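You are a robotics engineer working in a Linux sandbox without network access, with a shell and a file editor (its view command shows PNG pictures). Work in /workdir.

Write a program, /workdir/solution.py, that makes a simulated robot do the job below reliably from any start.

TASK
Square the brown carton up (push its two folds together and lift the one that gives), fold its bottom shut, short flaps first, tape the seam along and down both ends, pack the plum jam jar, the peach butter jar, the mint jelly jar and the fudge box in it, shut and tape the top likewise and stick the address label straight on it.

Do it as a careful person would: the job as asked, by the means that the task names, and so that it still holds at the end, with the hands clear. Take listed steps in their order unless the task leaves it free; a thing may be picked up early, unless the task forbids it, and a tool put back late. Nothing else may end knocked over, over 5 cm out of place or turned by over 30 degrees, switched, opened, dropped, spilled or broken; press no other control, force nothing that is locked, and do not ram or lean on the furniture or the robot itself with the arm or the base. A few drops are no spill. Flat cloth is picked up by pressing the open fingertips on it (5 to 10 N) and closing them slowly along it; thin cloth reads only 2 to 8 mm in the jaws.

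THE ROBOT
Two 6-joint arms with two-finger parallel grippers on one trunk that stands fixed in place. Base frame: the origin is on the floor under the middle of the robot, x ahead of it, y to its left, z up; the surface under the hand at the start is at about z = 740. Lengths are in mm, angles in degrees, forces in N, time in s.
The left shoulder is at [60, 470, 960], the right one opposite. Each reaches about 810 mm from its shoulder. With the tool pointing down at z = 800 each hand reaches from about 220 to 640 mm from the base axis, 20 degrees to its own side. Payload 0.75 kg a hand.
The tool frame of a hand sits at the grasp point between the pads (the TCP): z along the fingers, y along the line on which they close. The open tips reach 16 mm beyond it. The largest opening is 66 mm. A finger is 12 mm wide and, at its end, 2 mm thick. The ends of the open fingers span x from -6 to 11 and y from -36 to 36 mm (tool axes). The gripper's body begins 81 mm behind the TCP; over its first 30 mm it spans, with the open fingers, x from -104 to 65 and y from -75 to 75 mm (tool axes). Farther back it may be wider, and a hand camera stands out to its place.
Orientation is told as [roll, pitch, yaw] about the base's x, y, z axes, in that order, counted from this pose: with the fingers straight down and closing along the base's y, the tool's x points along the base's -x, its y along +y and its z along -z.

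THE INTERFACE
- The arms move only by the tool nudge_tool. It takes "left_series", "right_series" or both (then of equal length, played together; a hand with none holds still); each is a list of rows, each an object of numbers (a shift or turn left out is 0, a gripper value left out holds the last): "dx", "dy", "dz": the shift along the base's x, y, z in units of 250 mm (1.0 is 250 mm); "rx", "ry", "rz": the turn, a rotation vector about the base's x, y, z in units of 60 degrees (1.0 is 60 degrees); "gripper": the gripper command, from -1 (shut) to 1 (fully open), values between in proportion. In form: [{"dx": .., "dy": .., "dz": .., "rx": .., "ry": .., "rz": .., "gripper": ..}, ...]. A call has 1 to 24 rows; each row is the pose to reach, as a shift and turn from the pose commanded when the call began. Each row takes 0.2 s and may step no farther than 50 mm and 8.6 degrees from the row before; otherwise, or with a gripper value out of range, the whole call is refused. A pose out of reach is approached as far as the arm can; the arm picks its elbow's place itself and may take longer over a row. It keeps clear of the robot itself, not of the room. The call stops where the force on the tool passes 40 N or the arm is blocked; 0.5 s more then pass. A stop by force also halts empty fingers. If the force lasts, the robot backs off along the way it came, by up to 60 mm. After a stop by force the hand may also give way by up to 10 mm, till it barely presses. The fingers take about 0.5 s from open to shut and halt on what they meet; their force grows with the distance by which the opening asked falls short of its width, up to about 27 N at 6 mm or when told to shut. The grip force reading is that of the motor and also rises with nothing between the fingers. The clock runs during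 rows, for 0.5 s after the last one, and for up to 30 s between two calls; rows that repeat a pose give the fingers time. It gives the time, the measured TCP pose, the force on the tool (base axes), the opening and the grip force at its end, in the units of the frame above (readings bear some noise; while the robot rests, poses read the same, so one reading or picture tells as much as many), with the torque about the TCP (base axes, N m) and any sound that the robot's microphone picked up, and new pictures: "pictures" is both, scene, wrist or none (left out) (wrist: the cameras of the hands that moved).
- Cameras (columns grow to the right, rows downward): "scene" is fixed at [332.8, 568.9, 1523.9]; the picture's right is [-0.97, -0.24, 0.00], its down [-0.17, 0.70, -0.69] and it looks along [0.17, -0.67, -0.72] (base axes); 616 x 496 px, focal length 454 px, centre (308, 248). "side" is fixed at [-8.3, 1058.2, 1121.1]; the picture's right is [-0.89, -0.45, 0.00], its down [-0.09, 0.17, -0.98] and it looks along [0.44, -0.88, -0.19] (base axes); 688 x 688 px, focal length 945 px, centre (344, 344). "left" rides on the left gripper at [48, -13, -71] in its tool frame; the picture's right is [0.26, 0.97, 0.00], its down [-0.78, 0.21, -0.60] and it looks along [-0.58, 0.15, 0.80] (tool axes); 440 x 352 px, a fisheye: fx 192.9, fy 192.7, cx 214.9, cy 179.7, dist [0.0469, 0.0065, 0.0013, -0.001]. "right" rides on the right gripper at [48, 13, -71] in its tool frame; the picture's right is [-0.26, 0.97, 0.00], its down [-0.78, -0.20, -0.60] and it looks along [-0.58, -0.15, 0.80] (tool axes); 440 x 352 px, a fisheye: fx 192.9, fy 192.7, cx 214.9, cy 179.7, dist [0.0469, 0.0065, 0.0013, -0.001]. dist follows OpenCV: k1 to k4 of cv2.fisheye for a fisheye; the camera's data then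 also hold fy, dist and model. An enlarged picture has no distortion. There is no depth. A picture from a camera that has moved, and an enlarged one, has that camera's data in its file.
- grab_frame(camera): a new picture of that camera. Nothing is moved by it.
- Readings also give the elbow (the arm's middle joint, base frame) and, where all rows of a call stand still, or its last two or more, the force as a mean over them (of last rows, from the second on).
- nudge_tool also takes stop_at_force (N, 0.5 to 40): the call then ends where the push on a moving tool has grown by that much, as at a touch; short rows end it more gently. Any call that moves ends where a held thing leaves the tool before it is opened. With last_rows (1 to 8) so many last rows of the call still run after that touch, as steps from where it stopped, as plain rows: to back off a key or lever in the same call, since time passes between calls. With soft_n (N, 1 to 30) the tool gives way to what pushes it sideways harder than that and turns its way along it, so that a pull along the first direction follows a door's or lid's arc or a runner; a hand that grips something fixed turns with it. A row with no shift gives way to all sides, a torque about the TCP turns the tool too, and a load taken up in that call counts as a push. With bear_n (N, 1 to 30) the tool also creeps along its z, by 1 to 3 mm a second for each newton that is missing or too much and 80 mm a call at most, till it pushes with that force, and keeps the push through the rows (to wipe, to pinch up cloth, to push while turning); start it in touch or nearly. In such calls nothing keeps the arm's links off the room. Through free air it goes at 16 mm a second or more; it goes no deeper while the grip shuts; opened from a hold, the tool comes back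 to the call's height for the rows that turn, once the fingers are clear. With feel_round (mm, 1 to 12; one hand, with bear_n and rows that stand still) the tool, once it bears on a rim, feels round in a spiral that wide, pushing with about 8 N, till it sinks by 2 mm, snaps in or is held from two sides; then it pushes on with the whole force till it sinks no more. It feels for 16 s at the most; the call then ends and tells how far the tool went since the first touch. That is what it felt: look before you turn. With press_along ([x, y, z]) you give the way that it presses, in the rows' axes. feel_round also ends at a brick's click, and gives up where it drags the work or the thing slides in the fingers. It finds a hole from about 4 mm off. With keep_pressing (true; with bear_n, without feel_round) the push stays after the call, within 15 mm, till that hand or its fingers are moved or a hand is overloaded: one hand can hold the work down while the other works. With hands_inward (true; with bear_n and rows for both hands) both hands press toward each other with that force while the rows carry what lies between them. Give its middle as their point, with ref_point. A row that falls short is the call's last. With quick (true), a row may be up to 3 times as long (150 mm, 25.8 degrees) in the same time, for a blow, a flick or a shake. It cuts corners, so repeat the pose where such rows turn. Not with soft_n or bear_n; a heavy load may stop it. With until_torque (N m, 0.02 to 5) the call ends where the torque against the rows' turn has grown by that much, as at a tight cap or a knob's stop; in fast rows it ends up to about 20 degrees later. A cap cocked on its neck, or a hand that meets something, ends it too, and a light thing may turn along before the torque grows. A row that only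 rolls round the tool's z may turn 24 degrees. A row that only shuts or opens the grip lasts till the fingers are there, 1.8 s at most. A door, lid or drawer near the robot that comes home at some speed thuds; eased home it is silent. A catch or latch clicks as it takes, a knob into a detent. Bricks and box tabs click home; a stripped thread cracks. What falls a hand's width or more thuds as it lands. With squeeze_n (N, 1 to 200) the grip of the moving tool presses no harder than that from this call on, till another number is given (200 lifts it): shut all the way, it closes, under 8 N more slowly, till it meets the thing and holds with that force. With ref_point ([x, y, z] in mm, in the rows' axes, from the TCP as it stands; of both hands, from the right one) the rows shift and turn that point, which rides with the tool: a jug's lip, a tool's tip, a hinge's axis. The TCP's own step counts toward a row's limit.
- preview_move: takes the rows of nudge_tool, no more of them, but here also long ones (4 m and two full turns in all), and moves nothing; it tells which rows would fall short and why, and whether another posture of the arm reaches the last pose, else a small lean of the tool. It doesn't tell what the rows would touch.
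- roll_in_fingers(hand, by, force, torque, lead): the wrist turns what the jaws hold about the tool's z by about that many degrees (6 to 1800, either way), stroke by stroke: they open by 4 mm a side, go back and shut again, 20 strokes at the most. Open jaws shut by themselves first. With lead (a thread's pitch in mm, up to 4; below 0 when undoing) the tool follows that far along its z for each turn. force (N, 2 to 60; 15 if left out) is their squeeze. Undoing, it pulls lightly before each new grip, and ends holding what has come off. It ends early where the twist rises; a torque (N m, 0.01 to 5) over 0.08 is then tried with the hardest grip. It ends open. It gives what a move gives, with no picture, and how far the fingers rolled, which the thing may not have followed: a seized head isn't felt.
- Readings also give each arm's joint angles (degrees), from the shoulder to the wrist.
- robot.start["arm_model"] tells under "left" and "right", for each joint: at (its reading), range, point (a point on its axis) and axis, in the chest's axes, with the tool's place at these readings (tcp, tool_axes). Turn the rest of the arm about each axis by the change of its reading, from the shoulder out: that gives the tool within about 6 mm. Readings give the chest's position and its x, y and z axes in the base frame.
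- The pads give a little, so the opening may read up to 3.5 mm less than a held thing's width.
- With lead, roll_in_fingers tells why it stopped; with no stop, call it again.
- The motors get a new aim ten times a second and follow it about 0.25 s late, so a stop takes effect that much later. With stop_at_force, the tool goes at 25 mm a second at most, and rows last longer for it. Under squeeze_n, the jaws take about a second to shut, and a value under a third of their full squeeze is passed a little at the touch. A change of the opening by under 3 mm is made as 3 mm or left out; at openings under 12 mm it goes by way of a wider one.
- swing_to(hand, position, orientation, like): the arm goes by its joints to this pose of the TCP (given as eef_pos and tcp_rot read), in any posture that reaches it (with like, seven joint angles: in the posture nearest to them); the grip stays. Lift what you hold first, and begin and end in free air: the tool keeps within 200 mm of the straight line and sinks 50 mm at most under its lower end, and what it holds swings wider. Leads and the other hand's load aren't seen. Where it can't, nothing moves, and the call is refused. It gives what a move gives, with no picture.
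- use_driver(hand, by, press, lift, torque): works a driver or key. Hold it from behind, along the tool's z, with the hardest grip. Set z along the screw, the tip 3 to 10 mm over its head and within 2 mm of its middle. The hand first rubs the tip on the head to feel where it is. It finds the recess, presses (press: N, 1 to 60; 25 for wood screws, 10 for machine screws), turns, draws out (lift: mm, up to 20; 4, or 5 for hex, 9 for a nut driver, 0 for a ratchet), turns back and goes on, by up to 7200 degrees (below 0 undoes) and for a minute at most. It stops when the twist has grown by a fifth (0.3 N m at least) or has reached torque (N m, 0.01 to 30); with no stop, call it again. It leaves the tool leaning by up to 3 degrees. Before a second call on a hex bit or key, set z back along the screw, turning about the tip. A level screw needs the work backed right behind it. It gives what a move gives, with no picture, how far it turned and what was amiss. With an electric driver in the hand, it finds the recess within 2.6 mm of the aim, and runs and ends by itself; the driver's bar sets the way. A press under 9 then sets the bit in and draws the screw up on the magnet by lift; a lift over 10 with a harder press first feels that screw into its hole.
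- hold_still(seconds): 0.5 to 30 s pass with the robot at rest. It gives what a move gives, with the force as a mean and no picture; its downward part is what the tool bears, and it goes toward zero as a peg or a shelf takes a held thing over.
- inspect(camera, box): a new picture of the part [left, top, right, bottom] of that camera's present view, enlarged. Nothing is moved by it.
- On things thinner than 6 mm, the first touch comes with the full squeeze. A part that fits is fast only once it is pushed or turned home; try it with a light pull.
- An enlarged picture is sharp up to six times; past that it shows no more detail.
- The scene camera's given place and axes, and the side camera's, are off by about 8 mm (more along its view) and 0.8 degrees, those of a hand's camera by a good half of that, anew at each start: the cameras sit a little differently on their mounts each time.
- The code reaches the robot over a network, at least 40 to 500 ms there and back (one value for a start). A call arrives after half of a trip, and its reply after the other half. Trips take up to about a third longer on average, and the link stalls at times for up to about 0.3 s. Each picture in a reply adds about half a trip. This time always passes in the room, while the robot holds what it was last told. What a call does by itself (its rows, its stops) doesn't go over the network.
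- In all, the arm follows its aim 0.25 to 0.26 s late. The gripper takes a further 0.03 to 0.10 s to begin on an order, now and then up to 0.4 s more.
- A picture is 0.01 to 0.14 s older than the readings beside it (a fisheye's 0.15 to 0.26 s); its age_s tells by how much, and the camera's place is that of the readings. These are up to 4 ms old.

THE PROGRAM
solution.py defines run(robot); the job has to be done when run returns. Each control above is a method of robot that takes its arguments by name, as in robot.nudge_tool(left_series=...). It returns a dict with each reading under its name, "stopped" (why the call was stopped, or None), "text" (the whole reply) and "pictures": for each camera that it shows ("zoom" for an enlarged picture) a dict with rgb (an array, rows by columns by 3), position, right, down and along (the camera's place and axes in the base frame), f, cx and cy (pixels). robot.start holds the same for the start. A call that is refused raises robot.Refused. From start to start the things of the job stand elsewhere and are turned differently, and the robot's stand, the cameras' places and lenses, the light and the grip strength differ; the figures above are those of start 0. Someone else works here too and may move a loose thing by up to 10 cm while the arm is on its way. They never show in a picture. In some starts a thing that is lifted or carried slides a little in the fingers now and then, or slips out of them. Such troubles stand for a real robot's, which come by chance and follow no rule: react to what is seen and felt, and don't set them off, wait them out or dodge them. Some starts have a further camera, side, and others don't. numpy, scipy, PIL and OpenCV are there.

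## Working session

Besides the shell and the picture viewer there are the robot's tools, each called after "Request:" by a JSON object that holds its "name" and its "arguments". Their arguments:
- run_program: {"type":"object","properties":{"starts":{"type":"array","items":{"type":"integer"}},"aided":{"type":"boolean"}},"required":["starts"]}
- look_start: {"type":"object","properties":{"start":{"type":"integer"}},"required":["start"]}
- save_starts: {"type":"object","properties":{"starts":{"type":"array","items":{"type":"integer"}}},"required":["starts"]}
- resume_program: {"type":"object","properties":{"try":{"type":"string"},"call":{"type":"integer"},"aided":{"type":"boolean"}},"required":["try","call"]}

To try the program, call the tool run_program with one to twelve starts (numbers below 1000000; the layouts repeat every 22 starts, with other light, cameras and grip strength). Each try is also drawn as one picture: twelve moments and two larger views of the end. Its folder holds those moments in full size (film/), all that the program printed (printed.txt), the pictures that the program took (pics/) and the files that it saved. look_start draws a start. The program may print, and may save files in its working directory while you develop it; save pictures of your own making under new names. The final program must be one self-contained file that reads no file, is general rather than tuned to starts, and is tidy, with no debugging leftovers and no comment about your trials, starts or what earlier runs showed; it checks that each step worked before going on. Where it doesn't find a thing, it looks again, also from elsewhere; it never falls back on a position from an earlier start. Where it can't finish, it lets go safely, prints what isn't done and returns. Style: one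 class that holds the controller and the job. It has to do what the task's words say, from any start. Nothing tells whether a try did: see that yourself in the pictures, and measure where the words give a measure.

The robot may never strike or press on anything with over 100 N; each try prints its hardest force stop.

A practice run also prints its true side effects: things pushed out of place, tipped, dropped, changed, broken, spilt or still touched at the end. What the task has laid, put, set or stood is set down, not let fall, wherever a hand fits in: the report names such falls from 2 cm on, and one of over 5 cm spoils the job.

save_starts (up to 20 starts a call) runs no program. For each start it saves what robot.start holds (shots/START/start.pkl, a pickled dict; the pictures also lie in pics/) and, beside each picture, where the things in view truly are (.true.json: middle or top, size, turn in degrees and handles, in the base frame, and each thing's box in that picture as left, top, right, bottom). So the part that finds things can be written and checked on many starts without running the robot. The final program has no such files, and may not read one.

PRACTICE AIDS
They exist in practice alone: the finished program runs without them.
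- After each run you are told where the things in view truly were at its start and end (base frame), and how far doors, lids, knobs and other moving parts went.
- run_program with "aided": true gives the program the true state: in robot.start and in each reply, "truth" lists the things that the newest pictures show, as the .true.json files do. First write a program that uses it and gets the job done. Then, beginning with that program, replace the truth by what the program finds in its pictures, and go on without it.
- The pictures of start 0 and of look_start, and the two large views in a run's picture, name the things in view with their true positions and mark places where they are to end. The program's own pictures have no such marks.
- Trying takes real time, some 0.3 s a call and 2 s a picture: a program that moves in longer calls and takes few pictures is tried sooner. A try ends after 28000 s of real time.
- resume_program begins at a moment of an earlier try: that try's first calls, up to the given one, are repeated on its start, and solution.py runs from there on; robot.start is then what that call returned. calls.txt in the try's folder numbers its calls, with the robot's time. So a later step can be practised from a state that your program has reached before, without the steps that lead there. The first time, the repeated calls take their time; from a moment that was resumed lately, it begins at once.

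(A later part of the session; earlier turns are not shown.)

```bash
cd /workdir && cat src/a_geometry.py src/b_control.py src/c_calibrate.py
```

```text
"""Builds a flat carton up, packs it, tapes it shut and labels it.

Lengths are in mm and angles in degrees. A pose is a pair (position, rotation matrix) in the
base frame; a waypoint may add the opening of the jaws as a third item.
"""
import contextlib
import itertools
import math
import re

import cv2
import numpy as np
from scipy.optimize import least_squares, minimize
from scipy.spatial.transform import Rotation


def vec(*values):
    return np.array(values, float)


X, Y, Z = np.eye(3)
DOWN = np.diag([-1., 1., -1.])
SIGN = {'left': 1, 'right': -1}
SIDE = {k: side for side, k in SIGN.items()}
SHOULDER = {'left': vec(60, 470, 960), 'right': vec(60, -470, 960)}
UPPER_ARM, FOREARM, HAND, FINGERTIP = 305.9, 300., 199.7, 16.
FINGER_TAPER = 18
JOINT_LOW = vec(-175, -104, 2, -175, -105, -175)
JOINT_HIGH = vec(175, 70, 178, 175, 126, 175)
# Friction and sag leave each joint within this band round its command, before any load.
PLAY_LOW = vec(-.12, -.3, -.05, -.2, 0, -.17)
PLAY_HIGH = vec(.15, .75, .75, .2, .3, .15)
TABLE = 740.
PLATFORM = 185, 835  # front edge and top of the robot's own stand


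def unit(v):
    v = np.asarray(v, float)
    return v / np.linalg.norm(v, axis=-1, keepdims=True)


def cos_sin(angle):
    return math.cos(math.radians(angle)), math.sin(math.radians(angle))


def bearing(v):
    return math.degrees(math.atan2(v[1], v[0]))


def wrap(angle, period=360):
    return (angle + period / 2) % period - period / 2


def rx(angle):
    c, s = cos_sin(angle)
    return np.array([[1, 0, 0], [0, c, -s], [0, s, c]])


def ry(angle):
    c, s = cos_sin(angle)
    return np.array([[c, 0, s], [0, 1, 0], [-s, 0, c]])


def rz(angle):
    c, s = cos_sin(angle)
    return np.array([[c, -s, 0], [s, c, 0], [0, 0, 1]])


def from_rotvec(v):
    return Rotation.from_rotvec(v, degrees=True).as_matrix()


def to_rotvec(rot):
    return Rotation.from_matrix(rot).as_rotvec(degrees=True)


def blend(a, b, t):
    return a[0] + (b[0] - a[0]) * t, from_rotvec(to_rotvec(b[1] @ a[1].T) * t) @ a[1]


def apart(a, b):
    """Distance and angle between two poses."""
    return np.linalg.norm(a[0] - b[0]), np.linalg.norm(to_rotvec(a[1] @ b[1].T))


def hand(heading, pitch=90, roll=0):
    """Fingers pointing along `heading`, `pitch` below level, rolled about their own axis.

    Unrolled, the jaws close on a level line and the camera hangs on the near, lower side.
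    """
    return rz(heading) @ ry(pitch - 90) @ DOWN @ rz(roll)


def tips_at(point, rot, *opening):
    return (point - rot[:, 2] * FINGERTIP, rot) + opening


def forward(side, q):
    k = -SIGN[side]
    waist = rz(k * q[0])
    elbow = SHOULDER[side] + waist @ ry(q[1] - 78.79) @ X * UPPER_ARM
    forearm = waist @ ry(q[1] + q[2] - 90)
    end = forearm @ rx(k * q[3]) @ ry(q[4]) @ rx(k * q[5])
    rot = np.c_[-end[:, 2], end[:, 1], end[:, 0]]
    return elbow + forearm[:, 0] * FOREARM + rot[:, 2] * HAND, rot


def inverse(side, point, rot):
    """Joint angles for both postures of the wrist; a wrist out of reach is drawn in."""
    k = -SIGN[side]
    wrist = point - rot[:, 2] * HAND - SHOULDER[side]
    d = min(np.linalg.norm(wrist), UPPER_ARM + FOREARM - 1)
    rise = math.degrees(math.atan2(wrist[2], math.hypot(wrist[0], wrist[1])))
    up = math.degrees(math.acos((UPPER_ARM**2 + d * d - FOREARM**2) / (2 * UPPER_ARM * d)))
    down = math.degrees(math.acos((FOREARM**2 + d * d - UPPER_ARM**2) / (2 * FOREARM * d)))
    arm = [k * bearing(wrist), 78.79 - rise - up, 11.21 + up + down]
    m = (rz(bearing(wrist)) @ ry(down - rise)).T @ np.c_[rot[:, 2], rot[:, 1], -rot[:, 0]]
    bend = math.degrees(math.acos(np.clip(m[0, 0], -1, 1)))
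    first, last = bearing((-m[2, 0], m[1, 0])), bearing((m[0, 2], m[0, 1]))
    return [vec(*arm, k * first, bend, k * last),
            vec(*arm, k * wrap(first + 180), -bend, k * wrap(last + 180))]


def joint_room(q):
    return min((q - JOINT_LOW).min(), (JOINT_HIGH - q).min())


def reach(side, point, rot):
    return np.linalg.norm(point - rot[:, 2] * HAND - SHOULDER[side])


def shoulder_load(q, payload):
    """Torque in N m that the arm and a payload in kg put on the shoulder."""
    upper, fore = UPPER_ARM * cos_sin(q[1] - 78.79)[0], FOREARM * cos_sin(q[1] + q[2] - 90)[0]
    tool = (ry(q[1] + q[2] - 90) @ rx(q[3]) @ ry(q[4]))[0, 0]
    return (2.29 * upper + 1.42 * fore + 100 * tool + payload * (upper + fore + HAND * tool)) / 102


def within_reach(side, pose):
    """The pose, with the hand leant toward its shoulder as far as the arm needs."""
    point, rot = pose[:2]
    for _ in range(30):
        if reach(side, point, rot) < 590:
            break
        rot = from_rotvec(2 * unit(np.cross(rot[:, 2], point - SHOULDER[side]))) @ rot
    return (point, rot) + pose[2:]


def hand_outline(side, pose, opening):
    """Points on fingers, rail, cameras and wrist, for keeping the hand off things."""
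    half = [(x * k, opening / 2 + y, z) for k in (1, -1)
            for x, y, z in ((6, 2, 16), (15, 13, -12), (24, 24, -40), (22, 24, -72))]
    half += [(x * k, y, z) for k in (1, -1) for x, y, z in (
        (15, 75, -80), (23, 40, -80), (30, 0, -80), (15, 75, -102), (30, 30, -140), (35, 35, -200))]
    half += [(-100, 21, -92), (-110, 21, -118), (-80, 21, -102), (-50, 21, -112)]
    lens = [(x, y - 13 * SIGN[side], z) for y in (-15, 15) for x, z in ((65, -74), (44, -60))]
    return pose[0] + np.r_[half, np.array(half) * (1, -1, 1), lens] @ pose[1].T


def outside(points, x, y, half_x, half_y, rounding):
    """How far points lie outside a rounded rectangle, seen from above."""
    out = np.abs(points[..., :2] - (x, y)) - (half_x, half_y)
    return np.linalg.norm(np.maximum(out, 0), axis=-1) + np.minimum(out.max(-1), 0) - rounding


def level_grid(centre, half_x, half_y, step):
    x, y = (np.arange(-(half // step), half // step + 1) * step for half in (half_x, half_y))
    return np.stack(np.meshgrid(x, y, [0], indexing='ij'), -1)[:, :, 0] + centre


def block_distance(points, blocks, centre, yaw):
    """Least distance from points to a thing made of rounded blocks; below 0 inside it."""
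    local = (points - (*centre[:2], TABLE)) @ rz(yaw)
    least = math.inf
    for *shape, height in blocks:
        least = min(least, np.maximum(outside(local, *shape), local[:, 2] - height).min())
    return least


def rectangle(half_x, half_y, z=0):
    """Points all round a level rectangle."""
    t = np.linspace(-1, 1, 12, endpoint=False)
    ring = np.r_[np.c_[t, t * 0 + 1], np.c_[t * 0 + 1, -t]]
    return np.c_[np.r_[ring, -ring] * (half_x, half_y), np.full(48, z)]


def cuboid(half_x, half_y, low, high):
    return np.array(list(itertools.product((-half_x, half_x), (-half_y, half_y), (low, high))), float)


def cylinder(x, y, radius, low, high):
    return np.array([vec(x, y, z) + rz(a) @ X * radius for a in range(0, 360, 12) for z in (low, high)])


def carton_panels(shape, x, y, yaw, skew=0, *bends):
    """The carton as panels of four corners each, with its walls `skew` off square.

    The bends are those of the upper flaps: the long left and right, the short near and far one.
    """
    if shape == 'flat':
        panels = cuboid(121, HALF_FLAT, 2, 9)[np.array([(0, 2, 4, 6), (1, 3, 5, 7)])]
    elif shape == 'tube':
        c, s = cos_sin(90 - skew)
        ring = [(102, 1), (102 - 149 * c, 2 + 149 * s), (-102 - 149 * c, 2 + 149 * s), (-102, 1)]
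        panels = [[(end, *corner) for end in (-121, 121) for corner in pair]
                  for pair in zip(ring, ring[1:] + ring[:1])]
    elif shape == 'lying':
        panels = cuboid(86, 76, 0, 206)[np.array(
            [(0, 1, 2, 3), (0, 1, 4, 5), (2, 3, 6, 7), (1, 3, 5, 7), (0, 2, 4, 6)])]
    else:
        panels = []
        for turn, bend in zip((0, 180, 90, 270), bends):
            hinge, half, top = (HALF_LENGTH, 76, -4) if turn % 180 else (HALF_WIDTH, 103, 0)
            top += RIMS[shape] - TABLE
            c, s = cos_sin(bend)
            wall = [(end, hinge + 1.5, z) for z in (0, top) for end in (-half, half)]
            flap = [(end, hinge - r * s + c, top + r * c + s)
                    for r in (0, 73) for end in (3 - half, half - 3)]
            panels += list([wall, flap] @ rz(turn).T)
        panels = panels @ np.array([X, Y + X * cos_sin(skew)[1], Z])
    return panels @ rz(yaw).T + (x, y, TABLE)


def on_flap(hinge, angle, radius, out=0):
    """Distance from the carton's middle, and height, of a point on the outer face of a flap."""
    c, s = cos_sin(angle)
    return hinge - radius * s + (2 + out) * c, radius * c + (2 + out) * s


CARTON, GUN, FEEDER, FUDGE = 'brown carton', 'tape gun', 'label feeder', 'fudge box'
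LABEL, STUCK = 'address label', 'label on the carton'
JARS = 'plum jam jar', 'peach butter jar', 'mint jelly jar'
ITEMS = *JARS, FUDGE
# Each thing as rounded blocks: x and y of the middle, half length, half width, rounding, height.
BLOCKS = {'flat': [(0, 0, 122, 174, 0, 12)], 'tube': [(0, -15, 122, 118, 0, 152)],
          'inverted': [(0, 0, 103, 76, 0, 245)], 'lying': [(0, 0, 86, 76, 0, 206)],
          'upright': [(0, 0, 103, 76, 0, 174)],
          GUN: [(36, 8, 0, 0, 54, 58), (-90, -16, 68, 14, 0, 48), (60, -30, 94, 32, 0, 58)],
          FEEDER: [(0, 0, 60, 59, 0, 76)], LABEL: [(0, 0, 38, 57, 0, 76)],
          FUDGE: [(0, 0, 40, 22.5, 0, 40)], **{jar: [(0, 0, 0, 0, 26, 66)] for jar in JARS}}
# Tints against the table: warmth (red over blue), redness and brightness, as logarithms.
BROWN, ORANGE, RED, GOLD = (.45, 0, 0), (.9, 0, -.25), (.85, .8, -.35), (.45, 0, .1)
WHITE, CREAM, SLATE, SHADE = (-.08, 0, .45), (.08, 0, .4), (-.1, 0, -.35), (.45, 0, -.5)
# How each thing looks from above: layers of (height, [rounded rectangle and its tint]).
PATTERNS = {
    CARTON: [(749, [(0, 0, 122, 174, 0, BROWN), (86, 27, 36, 2.5, 0, SHADE),
                    (-86, 27, 36, 2.5, 0, SHADE)])],
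    GUN: [(796, [(36, 8, 0, 0, 53, ORANGE), (36, 8, 0, 0, 37, RED)]),
          (779, [(-93, -17, 65, 12, 0, RED)])],
    LABEL: [(815, [(0, 26, 52, 52, 0, SLATE), (0, 0, 38, 57, 0, WHITE), (0, -14, 33, 6.5, 0, RED)])],
    STUCK: [(841, [(0, 0, 42, 64, 0, BROWN), (0, 0, 38, 57, 0, WHITE), (0, -14, 33, 6.5, 0, RED)])],
    FUDGE: [(780, [(0, 0, 40, 22.5, 0, RED), (0, 0, 40, 15.5, 0, CREAM)])],
    **{jar: [(806, [(0, 0, 0, 0, 25, GOLD), (0, 0, 0, 0, 17, WHITE)])] for jar in JARS}}
GLASS = dict(zip(JARS, ((.18, .3, -.95), (.95, .05, -.55), (.08, -.68, -.55))))
LIKENESS = {CARTON: .4, GUN: .4, LABEL: .33, STUCK: .45, FUDGE: .5, **dict.fromkeys(JARS, .33)}
WHOLE_TABLE = vec(510, -40, TABLE), (270, 600)
TABLE_GRID = level_grid(WHOLE_TABLE[0], 280, 660, 5)
WIDTHS = {GUN: 20, FUDGE: 45, **{jar: 52 for jar in JARS}}
HALF_LENGTH, HALF_WIDTH, HALF_FLAT = 101.5, 74.5, 174.
PACK_PITCH = 62
SEAM = -25  # the seam's heading at which the right arm bears the gun best
HOLDING = hand(-75, 38, 180)
# The gun's frame: from the handle's middle toward the roller, toward the roll, and across.
GUN_CENTRE, ROLLER = vec(94.3, 17.2, 0), vec(234, -35, 0)
GUN_GRIP = vec(46, 0, -1), hand(180, 84)
GUN_SOLIDS = [(RED, cuboid(65, 10, -15, 15)), (ORANGE, cylinder(130, 25, 53, -27, 28)),
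              (RED, cylinder(130, 25, 37, 27, 27))]
# For each shape of the carton: the height of its walls' top, and likely skews and bends.
RIMS = {'flat': TABLE, 'tube': TABLE, 'inverted': 911, 'lying': 946, 'upright': 840}
LIKELY = {'flat': [()], 'tube': [(80,), (50,), (15,)], 'lying': [()], **dict.fromkeys(
    ('inverted', 'upright'),
    [(0, 0, 0, 0, 0), (0, 0, 0, 85, 85), (0, 50, 50, 90, 90), (0, 88, 88, 90, 90)])}
# Joint angles from which a hand's camera sees the table, with every joint well exercised.
TOUR = np.array([
    (50, -15, 125, -45, 40, -115), (75, 25, 75, -65, 100, -120), (45, 15, 70, -15, 45, -160),
    (25, -15, 130, 60, 20, -160), (50, -25, 140, -45, 20, -40), (60, -20, 155, -130, 55, -15),
    (60, 25, 65, -30, 90, -15), (35, 0, 80, -10, 80, 35), (55, 35, 35, -15, 100, 50),
    (25, 35, 40, 50, 95, 40), (-5, 20, 60, 30, 110, -20), (-35, -35, 150, 85, 80, 40),
    (-10, -10, 110, 0, 100, 0), (0, -15, 105, 0, 70, 0)], float)


class Unfinished(Exception):
    """A step could not be done."""


class Mishap(Unfinished):
    """Something went wrong that another try may mend."""


class Slipped(Mishap):
    """A held thing left the fingers."""


def expect(condition, trouble):
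    if not condition:
        raise Mishap(trouble)


class CartonPacker:
    """Controls both arms and does the job with them."""

    def __init__(self, robot):
        self.robot = robot
        self.reply, self.sounds = robot.start, []
        # Per arm: 6 joint offsets, 3 shoulder shifts, 3 camera shifts, 3 camera turns.
        self.errors = {side: np.zeros(15) for side in SIGN}
        self.payload = {side: 0. for side in SIGN}
        self.aim, self.play, self.trim = {}, {}, {}
        self.restart_from_readings(*SIGN)
        self.things, self.table = {}, None
        self.table_tint = {side: np.zeros(3) for side in SIGN}
        self.shape, self.skew, self.bends, self.seen_at = 'flat', 0, (), None
        self.floor, self.views = {1: 0, -1: 0}, []
        self.flat_place = self.swept = self.gun_grip = self.held = self.taped = None
        self.gun_shift, self.tries, self.packed, self.way_back = 0, 0, {}, []

    # ------------------------------------------------------------------ arms

    def call(self, control, **arguments):
        self.reply = control(**arguments)
        for line in re.findall('heard: (.*)', self.reply['text']):
            self.sounds += line.split(', ')

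    def joints(self, side):
        return np.delete(vec(*self.reply[side + '_joint angles']), 2)

    def true_pose(self, side, q):
        point, rot = forward(side, q + self.errors[side][:6])
        return point + self.errors[side][6:9], rot

    def pose(self, side):
        return self.true_pose(side, self.joints(side))

    def goal(self, side):
        return self.true_pose(side, self.aim[side])

    def opening(self, side):
        return self.reply[side + '_opening']

    def force(self, side):
        return vec(*self.reply[side + '_contact_force'])

    def torque(self, side):
        return vec(*self.reply[side + '_wrist_torque'])

    def postures(self, side, pose):
        error = self.errors[side]
        return [q - error[:6] for q in inverse(side, pose[0] - error[6:9], pose[1])]

    def nearest(self, side, pose, q):
        return min(self.postures(side, pose), key=lambda other: np.abs(other - q).sum())

    def play_band(self, side, q):
        load = shoulder_load(q, self.payload[side]) * vec(0, 1, 0, 0, 0, 0)
        return PLAY_LOW + .08 * load, PLAY_HIGH + .2 * load

    def command(self, side, q, play):
        return forward(side, np.clip(q - play - self.trim[side], JOINT_LOW + .3, JOINT_HIGH - .3))

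    def plan_rows(self, paths, speed, turn):
        """Cuts straight paths into rows of (joints, play, command, opening) for each hand."""
        state = {s: (self.aim[s], self.play[s], self.command(s, self.aim[s], self.play[s]))
                 for s in paths}
        begin = {s: self.goal(s) for s in paths}
        rows = []
        for waypoints in zip(*paths.values()):
            ends = dict(zip(paths, waypoints))
            spans = [apart(ends[s], begin[s]) for s in paths]
            count = math.ceil(max(max(d / speed, a / turn) for d, a in spans) * 5 - .01) or 1
            for i in range(1, count + 1):
                after = {}
                for s in paths:
                    q = self.nearest(s, blend(begin[s], ends[s], i / count), state[s][0])
                    play = np.clip(state[s][1] - 15 * (q - state[s][0]), *self.play_band(s, q))
                    after[s] = q, play, self.command(s, q, play)
                spans = [apart(after[s][2], state[s][2]) for s in paths]
                parts = math.ceil(max(max(d / 48, a / 8.2) for d, a in spans)) or 1
                for j in range(1, parts + 1):
                    rows.append({s: (*after[s][:2], blend(state[s][2], after[s][2], j / parts),
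                                     ends[s][2:]) for s in paths})
                state = after
            begin = ends
        return rows

    def move(self, speed=150., turn=35., hold=0, options=None, **paths):
        """Moves one hand or both through waypoints, and raises Mishap if they can't get there."""
        rows = self.plan_rows(paths, speed, turn)
        rows += rows[-1:] * hold
        for first in range(0, len(rows), 24):
            chunk, series = rows[first:first + 24], {}
            for s in paths:
                origin, axes = self.command(s, self.aim[s], self.play[s])
                series[s + '_series'] = []
                for _, _, (point, rot), opening in (row[s] for row in chunk):
                    values = np.r_[(point - origin) / 250, to_rotvec(rot @ axes.T) / 60,
                                   np.clip(np.divide(opening, 33) - 1, -1, 1)]
                    names = 'dx', 'dy', 'dz', 'rx', 'ry', 'rz', 'gripper'
                    series[s + '_series'].append(dict(zip(names, values.tolist())))
            self.call(self.robot.nudge_tool, **series, **(options or {}))
            self.check_stop()
            if 'out of reach' in self.reply['text']:
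                self.restart_from_readings(*paths)
                return expect(all(apart(self.pose(s), paths[s][-1])[0] < 25 for s in paths),
                              'a pose was out of reach')
            for s in paths:
                self.aim[s], self.play[s] = chunk[-1][s][:2]

    def check_stop(self):
        reason = self.reply['stopped']
        if reason:
            self.restart_from_readings(*SIGN)
            raise (Slipped if 'left the tool' in reason else Mishap)(reason)

    def restart_from_readings(self, *sides):
        """At the start, and after a stop, the robot holds its hands where they stand."""
        for side in sides:
            self.aim[side], self.trim[side] = self.joints(side), np.zeros(6)
            self.play[side] = sum(self.play_band(side, self.aim[side])) / 2

    def go(self, side, *waypoints, **how):
        self.move(**{side: waypoints}, **how)

    def both(self, path, **how):
        """Moves both hands; `path` gives the waypoints for 1 (left) and -1 (right)."""
        self.move(**{side: path(k) for side, k in SIGN.items()}, **how)

    def shifted(self, side, shift, *opening):
        point, rot = self.goal(side)
        return (point + shift, rot) + opening

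    def shift(self, side, shift, *opening, **how):
        self.go(side, self.shifted(side, shift, *opening), **how)

    def grip(self, side, opening, **options):
        self.go(side, self.shifted(side, 0, opening), hold=2, options=options)

    def retrim(self, side, trim):
        self.aim[side] = self.aim[side] + trim - self.trim[side]
        self.trim[side] = trim

    def settle(self, *sides, within=1.5):
        """In free air: takes out what the soft joints have left of a move."""
        goals, trims = {s: self.goal(s) for s in sides}, dict(self.trim)
        misses = dict.fromkeys(sides, math.inf)
        for attempt in range(3):
            before, misses = misses, {s: apart(self.pose(s), goals[s])[0] for s in sides}
            blocked = [s for s in sides if misses[s] > max(5, .85 * before[s])]
            off = blocked or [s for s in sides if misses[s] > within and attempt < 2]
            if not off:
                break
            for s in off:
                self.retrim(s, trims[s] if blocked else self.trim[s] + self.joints(s) - self.aim[s])
            self.move(**{s: [goals[s]] for s in off})
            if blocked:
                self.trace('! blocked', off)
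                break

    def give(self, side):
        """How far a hand stands above its goal: the harder it presses, the farther."""
        return self.pose(side)[0][2] - self.goal(side)[0][2]

    def tips(self, side):
        point, rot = self.pose(side)
        return point + rot[:, 2] * FINGERTIP

    def span(self):
        return np.linalg.norm(self.tips('left') - self.tips('right'))

    def lower(self, side, height, **how):
        """Goes on down until the hand, as measured, is at this height."""
        self.shift(side, Z * (height - self.pose(side)[0][2]), speed=40, **how)

    def swing_joints(self, side, q):
        point, rot = forward(side, q)
        angles = Rotation.from_matrix(rot @ DOWN).as_euler('xyz', degrees=True)
        self.call(self.robot.swing_to, hand=side, position=point.tolist(),
                  orientation=angles.tolist(), like=np.insert(q, 2, 0).tolist())
        self.check_stop()
        self.aim[side] = self.joints(side)
        self.play[side] = np.clip(self.aim[side] - q, *self.play_band(side, q))
        self.trim[side] = self.aim[side] - q - self.play[side]

    def ease(self, side, q, poses):
        """How far the joints keep from their limits, and the wrist from straight, along a path."""
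        least = math.inf
        for a, b in zip(poses, poses[1:]):
            for t in np.linspace(0, 1, 7):
                q = min((q + wrap(other - q) for other in self.postures(side, blend(a, b, t))),
                        key=lambda other: np.abs(other - q).sum())
                least = min(least, joint_room(q), 3 * abs(q[4]))
        return least

    def clearance(self, points, but=()):
        """Least distance from these points to the things on the table."""
        return min((block_distance(points, BLOCKS[self.shape if name == CARTON else name], *place)
                    for name, place in self.things.items() if name not in but), default=math.inf)

    def hand_room(self, side, q):
        return self.clearance(hand_outline(side, self.true_pose(side, q), 66))

    def sweeps_clear(self, side, a, b):
        """Whether the hand keeps off the things on the table while its joints go from a to b."""
        rooms = [self.hand_room(side, a + (b - a) * t) for t in np.linspace(0, 1, 15)]
        return min(rooms) > min(35, rooms[0] - 2, rooms[-1] - 2)

    def swing(self, side, pose, *then, flipped=False):
        """Goes to a pose through free air, in the posture that suits the poses that follow."""
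        end, other = self.postures(side, pose)
        if flipped or then and (self.ease(side, end, (pose, *then))
                                < min(15, self.ease(side, other, (pose, *then)))):
            end = other
        away = vec(0, SIGN[side] * 40, 50)
        for out, back in sorted(itertools.product(range(4), repeat=2), key=sum):
            leave = within_reach(side, self.shifted(side, away * out))
            arrive = within_reach(side, (pose[0] + away * back, pose[1]))
            q = self.nearest(side, arrive, end) if back else end
            if joint_room(q) < -2 and back or not self.sweeps_clear(
                    side, self.nearest(side, leave, self.aim[side]), q):
                continue
            if out:
                self.go(side, leave)
            try:
                self.swing_joints(side, q)
            except self.robot.Refused:
                continue
            if back:
                self.go(side, pose[:2])
            return
        raise Mishap(f'the {side} arm found no free way')

    def rise(self, side, height=910):
        self.go(side, within_reach(side, self.shifted(side, Z * max(0, height - self.goal(side)[0][2]))))

    def let_go(self, side, opening):
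        self.grip(side, opening, squeeze_n=200)
        self.payload[side] = 0

    def over_carton(self, side):
        tips = vec(*self.tips(side)[:2], TABLE)[None]
        return block_distance(tips, BLOCKS[self.shape], *self.things[CARTON]) < 0

    def back_off(self, side):
        """Opens a hand a little and takes it up and aside; out of the open carton, straight up."""
        with contextlib.suppress(Mishap):
            self.go(side, self.pose(side))
            self.let_go(side, self.opening(side) + 14)
        point, rot = self.goal(side)
        inside = self.shape == 'upright' and self.over_carton(side)
        clear = Z * max(25, 950 - point[2]) if inside else Z * 25 - rot[:, 2] * 30
        for shift in (clear, Y * SIGN[side] * 50 + Z * max(50, 1010 - point[2])):
            with contextlib.suppress(Mishap):
                self.go(side, within_reach(side, (point + shift, rot)), speed=80)
    # ------------------------------------------------------------------ cameras

    def look(self, side):
        """A picture from a hand's camera, with the joint angles it was taken at."""
        self.call(self.robot.hold_still, seconds=.5)
        view = dict(self.robot.grab_frame(camera=side)['pictures'][side])
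        view.update(side=side, joints=self.joints(side), opening=self.opening(side),
                    other=self.joints(SIDE[-SIGN[side]]))
        point, rot = forward(side, view['joints'])
        view['mount'] = (rot.T @ (view['position'] - point),
                         rot.T @ np.c_[view['right'], view['down'], view['along']])
        return self.place_camera(view)

    def place_camera(self, view):
        error = self.errors[view['side']]
        point, rot = self.true_pose(view['side'], view['joints'])
        view['eye'] = point + rot @ (view['mount'][0] + error[9:12])
        view['axes'] = rot @ from_rotvec(error[12:]) @ view['mount'][1]
        return view

    @staticmethod
    def lens(view, angle):
        """Picture radius, in focal lengths, of a ray `angle` radians off the fisheye's axis."""
        return angle * np.polyval([*view['dist'][::-1], 1], angle * angle)

    def rays(self, view, pixels):
        """Directions, in the camera's axes, that these pixels look along."""
        flat = (np.asarray(pixels, float) - (view['cx'], view['cy'])) / (view['f'], view['fy'])
        radius = np.linalg.norm(flat, axis=-1, keepdims=True) + 1e-9
        angles = np.linspace(0, 1.6, 800)
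        angle = np.interp(radius, self.lens(view, angles), angles)
        return np.concatenate([flat / radius * np.sin(angle), np.cos(angle)], -1)

    def project(self, view, points):
        local = (points - view['eye']) @ view['axes']
        radius = np.linalg.norm(local[..., :2], axis=-1, keepdims=True) + 1e-9
        scale = self.lens(view, np.arctan2(radius, local[..., 2:])) / radius
        return local[..., :2] * scale * (view['f'], view['fy']) + (view['cx'], view['cy'])

    def match_features(self, views):
        """Rays to the same spots from pairs of views: (view, view, ray, ray), as arrays."""
        sift = cv2.SIFT_create(700, contrastThreshold=.015, enable_precise_upscale=True)
        found = []
        for view in views:
            points, marks = sift.detectAndCompute(
                cv2.cvtColor(view['rgb'], cv2.COLOR_RGB2GRAY), None)
            small = [i for i, point in enumerate(points) if point.size < 12]
            marks = np.sqrt(marks[small] / marks[small].sum(1, keepdims=True))
            found.append((self.rays(view, [points[i].pt for i in small]), marks))
        matches = []
        for i, (rays_i, marks_i) in enumerate(found):
            for j, (rays_j, marks_j) in enumerate(found[:i]):
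                unlike = 1 - marks_i @ marks_j.T
                best = unlike.argmin(1)
                least, second = np.partition(unlike, 1, axis=1)[:, :2].T
                on_fingers = np.linalg.norm(rays_i - rays_j[best], axis=1) < .02
                good = ((least < .55 * second) & ~on_fingers
                        & (unlike.argmin(0)[best] == np.arange(len(best))))
                matches += [(i, j, rays_i[k], rays_j[best[k]]) for k in np.flatnonzero(good)]
        return [np.array(column) for column in zip(*matches)]

    def calibrate(self, views):
        """Finds the errors of joints and camera mounts with which all views agree."""
        first, second, rays_a, rays_b = self.match_features(views)
        spread = np.tile(vec(1, .4, .4, 3, 2, 3, 2, 2, 1, 4, 4, 4, .3, .3, .3), 2)

        def misses(x):
            self.errors = {'left': x[:15].copy(), 'right': x[15:].copy()}
            eyes = np.array([self.place_camera(view)['eye'] for view in views])
            axes = np.array([view['axes'] for view in views])
            a = np.einsum('nij,nj->ni', axes[first], rays_a)
            b = np.einsum('nij,nj->ni', axes[second], rays_b)
            base = unit(eyes[second] - eyes[first])
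            across_a, across_b = np.cross(base, a), np.cross(base, b)
            size = np.sqrt((across_a**2 + across_b**2).sum(1) + .01)
            return (across_a * b).sum(1) / size * views[0]['f']

        x = np.zeros(30)
        for gate, scale in ((25, 5), (6, 1.5), (2, .5)):
            kept = np.abs(misses(x)) < gate

            def residuals(x):
                soft = np.sqrt(np.log1p((misses(x)[kept] / scale)**2))
                return np.r_[np.copysign(soft, misses(x)[kept]) * .5, x / spread]
            x = least_squares(residuals, x, x_scale=spread, ftol=1e-4).x
        return np.count_nonzero(np.abs(misses(x)) < 1)
```

```bash
cd /workdir && cat src/d_see.py src/e_fit.py
```

```text
    # ------------------------------------------------------------------ seeing

    def unhidden(self, view):
        """Where a picture shows the room, and not the fingers or the rim of the lens."""
        rows, columns = view['rgb'].shape[:2]
        mask = np.zeros((rows, columns), np.uint8)
        cv2.circle(mask, (round(view['cx']), round(view['cy'])), 215, 1, -1)
        point, rot = self.true_pose(view['side'], view['joints'])
        for k in (1, -1):
            rings = np.array([[(x * half, k * (view['opening'] / 2 + y), z)
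                               for x in (1, 0, -1) for y in (-2, thick)]
                              for z in np.linspace(19, -73, 14)
                              for half, thick in [np.minimum(vec(8, 4) + (16 - z) * vec(.32, .4), 27)]])
            pixels = self.project(view, point + rings @ rot.T).astype(np.int32)
            for pair in zip(pixels, pixels[1:]):
                cv2.fillConvexPoly(mask, cv2.convexHull(np.vstack(pair)), 0)
        return mask.astype(np.float32)

    def tints(self, view):
        """The picture as warmth, redness, brightness and a fourth layer that is 1 where it counts."""
        if 'tints' not in view:
            red, green, blue = np.moveaxis(np.log(view['rgb'].astype(np.float32) + 6), 2, 0)
            mask, light = self.unhidden(view), (red + green + blue) / 3
            around = cv2.blur(light * mask, (101, 101)) / (cv2.blur(mask, (101, 101)) + 1e-6)
            view['tints'] = np.dstack([red - blue, 1.7 * (.58 * red - green + .42 * blue),
                                       light - around, mask])
        return view['tints'] - np.append(self.table_tint[view['side']], 0).astype(np.float32)

    def sample(self, view, image, points):
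        """What an image of this view holds at a two-dimensional array of points."""
        return cv2.remap(image, self.project(view, points).astype(np.float32), None, cv2.INTER_LINEAR)

    def balance_colours(self, views):
        """Takes the table's own tint, as each camera shows it, for neutral."""
        table = level_grid(vec(480, 0, TABLE), 160, 560, 20)
        for side in SIGN:
            seen = np.vstack([self.sample(view, self.tints(view), table).reshape(-1, 4)
                              for view in views if view['side'] == side])
            self.table_tint[side] += np.median(seen[seen[:, 3] > .99, :3], axis=0) * (1, 1, 0)

    def top_view(self, views, grid):
        """The tints of a level grid of points, from the views that see each point best."""
        total = np.zeros(grid.shape[:2] + (4,))
        for view in views:
            seen = self.sample(view, self.tints(view), grid)
            ray = view['eye'] - grid
            weight = (seen[..., 3] > .99) * (1e5 * ray[..., 2] / np.linalg.norm(ray, axis=2)**3 / 300)**2
            total += seen * weight[..., None]
        return (total[..., :3] / (total[..., 3:] + 1e-9)).astype(np.float32)

    @staticmethod
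    def likeness(top, shapes, yaw, step):
        """For each point of a top view, how well a pattern laid there correlates with it."""
        size = max(math.hypot(abs(x) + a, abs(y) + b) + r for x, y, a, b, r, _ in shapes) + 12
        grid = level_grid(0, size, size, step) @ rz(yaw)
        pattern, mask = np.zeros(grid.shape, np.float32), np.zeros(grid.shape[:2], np.float32)
        for *shape, tint in shapes:
            distance = outside(grid, *shape)
            pattern += np.clip(.5 - distance / (step + 1), 0, 1)[..., None] * (tint - pattern)
            mask = np.maximum(mask, distance < size / 8)
        mask /= mask.sum()
        pattern -= (pattern * mask[..., None]).sum((0, 1))
        product = sum(cv2.filter2D(top[..., i], -1, pattern[..., i] * mask) for i in range(3))
        variance = (cv2.filter2D(top * top, -1, mask) - cv2.filter2D(top, -1, mask)**2).sum(2)
        expected = (pattern**2 * mask[..., None]).sum()
        return product / np.sqrt(expected * (np.maximum(variance, 0) + expected / 8))

    def match_pattern(self, name, views, centre, span, yaws, step, avoid=()):
        """The (likeness, place, yaw) that fits a thing's pattern best within a span of a centre."""
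        margin = 225 if name == CARTON else 175 if name == GUN else 100
        grid = level_grid(vec(*centre[:2], 0), span[0] + margin, span[1] + margin, step)
        allowed = outside(grid, *centre[:2], *span, 0) <= 0
        for place in avoid:
            allowed &= outside(grid, *place[:2], 0, 0, 45) > 0
        layers = [(self.top_view(views, grid + Z * z), shapes) for z, shapes in PATTERNS[name]]
        best = -1, centre, 0
        for yaw in yaws:
            fits = allowed * np.mean([self.likeness(*layer, yaw, step) for layer in layers], axis=0)
            if fits.max() > best[0]:
                best = fits.max(), grid[np.unravel_index(fits.argmax(), fits.shape)], yaw
        return best

    def locate(self, name, views, centre, span, yaws, avoid=()):
        """The same, first roughly and then to the millimetre."""
        step = 5 if name in (CARTON, GUN) else 3
        _, centre, yaw = self.match_pattern(name, views, centre, span, yaws, step, avoid)
        yaws = [0] if name in JARS else yaw + np.arange(-6, 6.1, 1.5)
        fit, centre, yaw = self.match_pattern(name, views, centre, (9, 9), yaws, step / 3)
        return fit, vec(*centre[:2], PATTERNS[name][0][0]), yaw

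    def clear_of_hands(self, view):
        """Where a picture shows neither hand."""
        mask, side = self.tints(view)[..., 3].copy(), SIDE[-SIGN[view['side']]]
        other = hand_outline(side, self.true_pose(side, view['other']), 30)
        if ((other - view['eye']) @ view['axes'][:, 2]).min() > 30:
            cv2.fillConvexPoly(mask, cv2.convexHull(self.project(view, other).astype(np.int32)), 0)
        return mask

    def evidence(self, view, colour):
        """Per pixel: 1 where it has the colour, -1 where it has not, 0 where a hand hides it."""
        warmth, redness, _, seen = np.moveaxis(self.tints(view), 2, 0)
        red = np.clip((redness - .45) / .15, -1, 1)
        warm = np.clip((warmth - .55 * colour[0]) / .12, -1, 1)
        found = red if colour == RED else np.minimum(warm, -red)
        return seen * np.maximum(found, -self.clear_of_hands(view))

    def outline_score(self, views, solids, margin):
        """A function that tells how well the outlines of (colour, corners) solids fit the views.

        The views are resampled as plain cameras that frame the given solids with a margin.
        """
        frames, colours = [], sorted({colour for colour, _ in solids})
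        for view in views:
            rays = np.vstack([corners for _, corners in solids]) - view['eye']
            along = unit(unit(rays).mean(0))
            right = unit(np.cross(view['axes'][:, 1], along))
            axes = np.c_[right, np.cross(along, right), along]
            focal = 160 / min(np.abs(rays @ axes[:, :2] / (rays @ axes[:, 2:])).max() + margin, 1.7)
            grid = view['eye'] + level_grid(Z * focal, 160, 160, 1).swapaxes(0, 1) @ axes.T
            layers = [self.sample(view, self.evidence(view, colour), grid) for colour in colours]
            for layer in layers:
                known = np.abs(layer)
                layer -= .6 * known * cv2.blur(layer, (21, 21)) / (cv2.blur(known, (21, 21)) + 1e-3)
            frames.append((view['eye'], axes, focal, layers))

        def score(solids):
            total = area = 0
            for eye, axes, focal, layers in frames:
                canvas = np.zeros((321, 321), np.uint8)
                for colour, corners in solids:
                    local = (corners - eye) @ axes
                    pixels = 16 * (local[:, :2] * focal / np.maximum(local[:, 2:], 5) + 160)
                    cv2.fillConvexPoly(canvas, cv2.convexHull(pixels.astype(np.int32)),
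                                       colours.index(colour) + 1, shift=4)
                for i, layer in enumerate(layers):
                    covered = layer[canvas == i + 1]
                    total, area = total + covered.sum(), area + np.abs(covered).sum()
            return total, total / (area + 1)
        return score

    def edge_score(self, views, blur):
        """A function that tells how well the visible edges of panels lie on edges in the views."""
        slopes, along = [], np.linspace(.06, .94, 9)[:, None]
        for view in views:
            smooth = cv2.GaussianBlur(self.tints(view)[..., :3], (0, 0), blur) * blur
            down, right = np.gradient(smooth, axis=(0, 1))
            slopes.append(np.dstack([(right**2).sum(2), 2 * (right * down).sum(2), (down**2).sum(2),
                                     cv2.erode(self.clear_of_hands(view), np.ones((5, 5)))]))

        def score(panels):
            begin, end = (panels[:, corners].reshape(-1, 1, 3) for corners in ([0, 0, 3, 3], [1, 2, 1, 2]))
            points, sides = begin + (end - begin) * along, panels[:, 1:3] - panels[:, :1]
            normals = unit(np.cross(sides[:, :1], sides[:, 1:]))
            to_panel = np.linalg.inv(np.concatenate([sides, normals], 1))
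            local, total = (points.reshape(-1, 3) - panels[:, :1]) @ to_panel, 0
            for view, slope in zip(views, slopes):
                eye = (view['eye'] - panels[:, :1]) @ to_panel
                hit = eye + (local - eye) * eye[..., 2:] / (eye - local + 1e-9)[..., 2:]
                hidden = ((local[..., 2] * np.sign(eye[..., 2]) < -1)
                          & (np.abs(hit[..., :2] - .5).max(-1) < .495)).any(0)
                pixels = self.project(view, points).astype(np.float32)
                dx, dy = np.moveaxis(np.gradient(pixels, axis=1), 2, 0)
                xx, xy, yy, seen = np.moveaxis(cv2.remap(slope, pixels, None, cv2.INTER_LINEAR), 2, 0)
                length = np.hypot(dx, dy) + 1e-6
                across = np.sqrt(np.abs(xx * dy * dy - xy * dx * dy + yy * dx * dx)) / length
                total += (seen * length * (across / (across + .1) - .25)).ravel() @ ~hidden
            return total
        return score

    @staticmethod
    def best_fit(score, start, steps):
        """Improves the first values of `start`, as many as there are steps."""
        x, rest = start[:len(steps)], start[len(steps):]
        for scale in (1, .3):
            simplex = x + np.vstack([0 * steps, np.diag(steps * scale)])
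            x = minimize(lambda x: -score(np.r_[x, rest]), x, method='Nelder-Mead', options={
                'initial_simplex': simplex, 'xatol': .15, 'fatol': math.inf, 'maxfev': 500}).x
        return np.r_[x, rest]

    def fit_carton(self, views, shape):
        """How well a shape fits, the best values for its panels, and how purely brown they are.

        The outline finds the carton; the edges then give its flaps and its exact place.
        """
        centre, yaw = self.things[CARTON]
        frame = carton_panels('inverted', *centre[:2], yaw, *LIKELY['inverted'][0])
        outline = self.outline_score(views, [(BROWN, panel) for panel in frame], .25)
        rough, fine = self.edge_score(views, 1.8), self.edge_score(views, .8)

        def brown(x, part=0):
            return outline([(BROWN, panel) for panel in carton_panels(shape, *x)])[part]

        def near(x):
            return brown(x) / 40 + rough(carton_panels(shape, *x))

        def exact(x):
            return fine(carton_panels(shape, *x)) - (x[3]**2 / 2 if len(x) > 4 else 0)

        steps = vec(20, 20, 12, 12)[:4 if shape == 'tube' else 3]
        tried = [vec(centre[0] + x, centre[1] + y, yaw + turn, *rest)
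                 for x, y, turn, rest in itertools.product(
                     (0, -55, 55), (0, -55, 55), (0, -30, 30, -60, 60, 90), LIKELY[shape])]
        starts = [max(tried[:len(LIKELY[shape])], key=brown)] + sorted(tried, key=brown)[-3:]
        fits = [self.best_fit(brown, start, steps) for start in starts]
        x = max((np.r_[x[:2], yaw + wrap(x[2] - yaw, 180), x[3:]] for x in fits), key=near)
        for part in (.25, .15):
            for i in range(4, len(x)):
                x = max((np.r_[x[:i], bend, x[i + 1:]] for bend in range(-15, 121 if i > 5 else 94, 3)),
                        key=near)
            x = self.best_fit(near, x, steps * part)
        x = self.best_fit(exact, x, vec(2, 2, 1, 1.5, 3, 3, 3, 3)[:len(x)])
        return near(x), x, brown(x, 1)

    def fit_gun(self, view):
        """How the hand holds the gun, and how purely the gun's colours fill its outline."""
        point, rot = self.true_pose('right', view['joints'])

        def grip(x):
            return x[:3], from_rotvec(x[3:]) @ GUN_GRIP[1]

        def solids(x):
            place, turn = grip(x)
            return [(colour, point + (corners - place) @ turn @ rot.T) for colour, corners in GUN_SOLIDS]

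        def fit(x):
            return score(solids(x))[0] - 240 * np.log1p(((x - usual) / spread)**2).sum()

        usual, spread = vec(40, 0, -2, 0, -4, 0), vec(80, 3.5, 3.5, 2.5, 5, 80)
        score = self.outline_score([view], solids(usual), .1)
        tried = [usual + (u, 0, 0, 0, pivot, turn) for u, pivot, turn in itertools.product(
            (-16, -8, 0, 8), (-20, -10, 0, 10), (0, 8, 16))]
        x = self.best_fit(fit, max(tried, key=fit), vec(5, 2, 3, 2, 4, 4))
        return grip(x), score(solids(x))[1]
```

```bash
cd /workdir && cat src/j_find.py src/x_job.py src/p_label.py
```

```text
    # ------------------------------------------------------------------ finding things

    def tour(self, side, stations):
        """Pictures from those of these joint angles that the arm can get to."""
        views = []
        for q in stations:
            if self.hand_room(side, q) > 35 and self.sweeps_clear(side, self.aim[side], q):
                with contextlib.suppress(self.robot.Refused):
                    self.swing_joints(side, q)
                    views.append(self.look(side))
        return views

    def survey(self):
        """Looks round with both hands, calibrates the arms from the pictures and finds all things."""
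        views = []
        for side in SIGN:
            self.swing_joints(side, TOUR[-1])
        for aside, margin in ((0, .12), (8, .06), (-8, 0)):
            for side in SIGN:
                views += self.tour(side, TOUR + aside * vec(1, 0, 0, 0, 0, 1))
            if self.calibrate(views) > 300:
                self.balance_colours(views)
                if self.find_all(views) > margin:
                    return True
        raise Unfinished('not all things for the job were found')

    def find_all(self, views):
        """Notes where each thing is; gives by how much the poorest find is better than needed."""
        found = {}
        for name in (CARTON, GUN, LABEL, FUDGE):
            found[name] = self.locate(name, views, *WHOLE_TABLE, range(0, 360, 10))
        lids = []
        for _ in range(7):
            lids.append(self.locate(JARS[0], views, *WHOLE_TABLE, [0], [lid[1] for lid in lids]))
        tints = [self.glass_tint(views, lid[1]) for lid in lids]
        for name in JARS:
            found[name] = max(((fit - max(0, math.dist(tint, GLASS[name]) - .35), centre, 0)
                               for (fit, centre, _), tint in zip(lids, tints)), key=lambda jar: jar[0])
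        for name, (fit, centre, yaw) in found.items():
            self.put(name, centre, wrap(yaw))
        self.things[CARTON][0][2] = TABLE
        self.table = self.top_view(views, TABLE_GRID)
        self.trace('! found', *[f'{name[:4]} {fit:.2f}' for name, (fit, _, _) in found.items()])
        return min(fit - LIKENESS[name] for name, (fit, _, _) in found.items())

    def glass_tint(self, views, centre):
        """The tint of a jar's contents, as the views show it from the side."""
        seen = [np.ones((1, 4))]
        for view in views:
            toward = view['eye'] - centre
            wall = np.array([[vec(*centre[:2], z) + rz(bearing(toward) + a) @ X * 25
                              for a in range(-30, 31, 15)] for z in range(750, 791, 8)])
            if unit(toward)[2] < .8 and np.linalg.norm(toward) < 650:
                seen.append(self.sample(view, self.tints(view), wall).reshape(-1, 4))
        seen = np.vstack(seen)
        seen = seen[seen[:, 3] > .99, :3]
        return np.median(seen[seen[:, 2] <= np.percentile(seen[:, 2], 60)], axis=0)

    def put(self, name, centre, yaw):
        self.things[name] = centre, yaw
        if name == LABEL:
            self.things[FEEDER] = centre + rz(yaw) @ Y * 26, yaw

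    def is_bare(self, spot):
        """Whether the survey showed nothing but table round this spot."""
        tints = self.table[outside(TABLE_GRID, *spot[:2], 0, 0, 55) < 0]
        return (np.abs(tints) > (.15, .15, .3)).any(1).mean() < .1

    def still_there(self, name, side):
        """Looks at a thing from where the hand is. False if it has moved; it is then found anew."""
        centre, yaw = self.things[name]
        yaws = [0] if name in JARS else yaw + vec(-6, 0, 6)
        fit, seen, turn = self.locate(name, [self.look(side)], centre, (9, 9), yaws)
        self.trace('! seen', name, round(fit, 2), seen - centre, turn - yaw)
        if fit > LIKENESS[name] and np.linalg.norm((seen - centre)[:2]) < 12:
            if self.pose(side)[0][2] > seen[2] + 90:
                self.put(name, seen, turn)
            return True
        self.rise(side)
        self.search(name, side)
        return False

    def search(self, name, side):
        """Finds a thing again: near where it was, from above, or else anywhere on the table."""
        centre, yaw = self.things[name]
        others = [self.things[other][0] for other in JARS if other != name]
        yaws = [0] if name in JARS else yaw + np.arange(0, 360, 10)
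        views, area = [], (centre, (130, 130))
        for turn in (0, 50, -50, None):
            if turn is None:
                views, area = views + self.tour(side, TOUR), WHOLE_TABLE
            else:
                heading = bearing(centre - SHOULDER[side]) + turn
                point = vec(*centre[:2], 1010) - rz(heading) @ X * 50
                self.swing(side, within_reach(side, (point, hand(heading, 75))))
                self.grip(side, 66)
                views.append(self.look(side))
            fit, seen, turned = self.locate(name, views, *area, yaws, others)
            self.trace('! searched', name, round(fit, 2), seen - centre, turned - yaw)
            if fit > LIKENESS[name] + .08:
                return self.put(name, seen, turned)
        raise Unfinished(f'the {name} was not found again')

    def watch(self, sides, turn=0):
        """Takes the hands to where they see the carton whole, from above and past their fingers."""
        centre = self.things[CARTON][0]
        target = vec(min(centre[0], 430), .7 * centre[1], TABLE + BLOCKS[self.shape][0][-1] * .55)
        for side in sides:
            heading = turn - 60 * SIGN[side]
            rot = hand(heading, 60)
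            eye = target - hand(heading, 51)[:, 2] * 400
            self.swing(side, within_reach(side, (eye - rot @ vec(48, 0, -71), rot)))
        self.move(**{side: [self.shifted(side, 0, 66)] for side in sides})

    def find_carton(self, *shapes, sides=tuple(SIGN)):
        """Sees which of these shapes the carton has, where it is and how it is bent."""
        if self.seen_at == self.reply['time'] and self.shape in shapes:
            return self.things[CARTON]
        self.views = []
        for turn in (0, 20, -20):
            self.watch(sides, turn)
            self.views += [self.look(side) for side in sides]
            _, x, purity, shape = max((self.fit_carton(self.views, shape) + (shape,) for shape in shapes),
                                      key=lambda fit: fit[0])
            self.trace('! carton', shape, x[:4], x[4:].round(), round(purity, 2))
            if purity > .6:
                self.shape, self.skew, self.bends = shape, np.r_[x, 0][3], x[4:]
                self.things[CARTON], self.seen_at = (vec(*x[:2], RIMS[shape]), x[2]), self.reply['time']
                return self.things[CARTON]
        raise Unfinished('the carton was not found as it should be')

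    def measure_gun(self):
        grip, purity = self.fit_gun(self.look('right'))
        self.trace('! grip', grip[0], to_rotvec(grip[1] @ GUN_GRIP[1].T), round(purity, 2))
        if purity > .5:
            pivot = to_rotvec(grip[1] @ GUN_GRIP[1].T)[1]
            self.gun_grip = grip[0] * (1, 0, 1), ry(pivot) @ GUN_GRIP[1]

    # ------------------------------------------------------------------ the job

    def recover(self):
        """After a mishap: puts down what is held and takes both hands clear."""
        if self.held and self.held[0] != GUN:
            with contextlib.suppress(Mishap):
                self.put_item_back()
        self.back_off('left')
        if self.held and self.holds('right', GUN):
            with contextlib.suppress(Mishap):
                self.rise('right', self.things[CARTON][0][2] + 280)
                self.go('right', self.roller_at(0, 120, 45), speed=80)
                self.put_gun_back()
        self.held = None
        self.back_off('right')

    def achieve(self, step, *arguments):
        """Repeats a step, which looks before it acts, until it finds its work done."""
        trouble = 'it did not work out'
        for self.tries in range(7):
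            try:
                if step(*arguments):
                    return
            except (Mishap, self.robot.Refused) as mishap:
                trouble = str(mishap)
                self.trace('! MISHAP', mishap)
                self.recover()
        raise Unfinished(trouble)

    def steps(self):
        return [('find the things', self.survey),
                ('clear the middle of the table', self.clear_lane),
                ('square the carton up', self.square_up),
                ('stand it bottom up', self.stand_up),
                ('fold the short bottom flaps', self.fold_short_flaps),
                ('shut and tape the bottom', self.seal, 'inverted', self.shut_bottom),
                ('tip the carton on its end', self.tip_over, 'inverted', 'lying'),
                ('turn it upright', self.tip_over, 'lying', 'upright'),
                *[(f'pack the {name}', self.pack, name) for name in ITEMS],
                ('shut and tape the top', self.seal, 'upright', self.shut_top),
                ('stick the label on', self.stick_label)]

    def do_job(self):
        steps = self.steps()
        try:
            while steps:
                self.achieve(*steps[0][1:])
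                del steps[0]
            print('The carton is packed, taped and labelled.')
        except Unfinished as trouble:
            self.recover()
            print(f'Stopped, as {trouble}. Not done:', '; '.join(step[0] for step in steps))

    # ------------------------------------------------------------------ labelling

    def label_pinch(self, heading, pitch, up=0, back=0):
        """The left hand on the corner of the label that stands out from the feeder."""
        centre, yaw = self.things[LABEL]
        axes = rz(yaw + 90)
        point = centre + axes @ (vec(-49, 22, up) - rz(heading) @ X * back)
        return tips_at(point, axes @ hand(heading, pitch, -90))

    def take_label(self):
        """Peels the label off the feeder. Gives the hand's heading against the label's length."""
        def cost(way):
            poses = [self.label_pinch(*way, 0, back) for back in (0, 30)]
            wrists = [point - rot[:, 2] * HAND for point, rot in poses]
            room = min(max(x - 205, z - 930) for x, _, z in wrists)
            return 4 * max(0, 20 - room) + abs(way[0] + 70) + 3 * way[1]

        self.search(LABEL, 'left')
        heading, pitch = min(itertools.product(range(-90, -49, 10), (15, 25, 35)), key=cost)
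        self.swing('left', self.label_pinch(heading, pitch, 110, 60), self.label_pinch(heading, pitch),
                   self.at(-49, 51, 20, hand(heading, 15, -90)))
        self.go('left', self.label_pinch(heading, pitch, 55, 35) + (24 if pitch < 20 else 30,))
        expect(self.still_there(LABEL, 'left'), 'the label had moved')
        self.go('left', self.label_pinch(heading, pitch, 0, 30))
        self.settle('left')
        self.go('left', self.label_pinch(heading, pitch), speed=30)
        self.grip('left', 0)
        self.trace('label', heading, pitch)
        point, rot = self.goal('left')
        room = np.clip((point - rot[:, 2] * HAND)[0] - 235, 0, 60)
        back = rz(self.things[LABEL][1]) @ -Y * room
        self.go('left', *[self.shifted('left', back * part + Z * up)
                          for part, up in ((0, 15), (.35, 40), (1, 80), (1, 130))], speed=30)
        return heading

    def stick_label(self):
        """Lays the label on the left top flap, along the seam, and presses it on."""
        centre, yaw = self.find_carton('upright')
        fit, seen, turn = self.locate(STUCK, self.views, centre, (50, 60), yaw + np.arange(-110, -69, 10))
        self.trace('! stuck', round(fit, 2), rz(-yaw) @ (seen - centre), turn + 90 - yaw)
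        if fit > LIKENESS[STUCK]:
            return True
        heading = self.take_label()

        def laid(z, pitch, droop):
            return self.at(-49, 51, z, ry(-droop) @ hand(heading, pitch, -90))

        def dab(x, y, z):
            return self.at(x, y, z, hand(90, 60), 50)

        self.swing('right', dab(0, -60, 150)[:2])
        self.go('left', laid(105, 8, 15))
        self.settle('left')
        self.go('left', laid(40, 8, 15), laid(25, 8, 12), laid(14, 12, 5), laid(7, 15, 0), speed=30)
        self.go('right', dab(22, 22, 30))
        self.go('right', dab(22, 22, -6), speed=40)
        self.trace('pressed')
        self.grip('left', 14)
        self.shift('left', -40 * self.goal('left')[1][:, 2], speed=30)
        self.shift('left', vec(0, 60, 100), 66)
        for x, y in ((22, 57), (22, 5), (-22, 5), (-22, 30), (-22, 57)):
            self.go('right', self.shifted('right', Z * 26), dab(x, y, 20), dab(x, y, -6), speed=70)
        self.shift('right', vec(0, -80, 120), 66)
        return False
```

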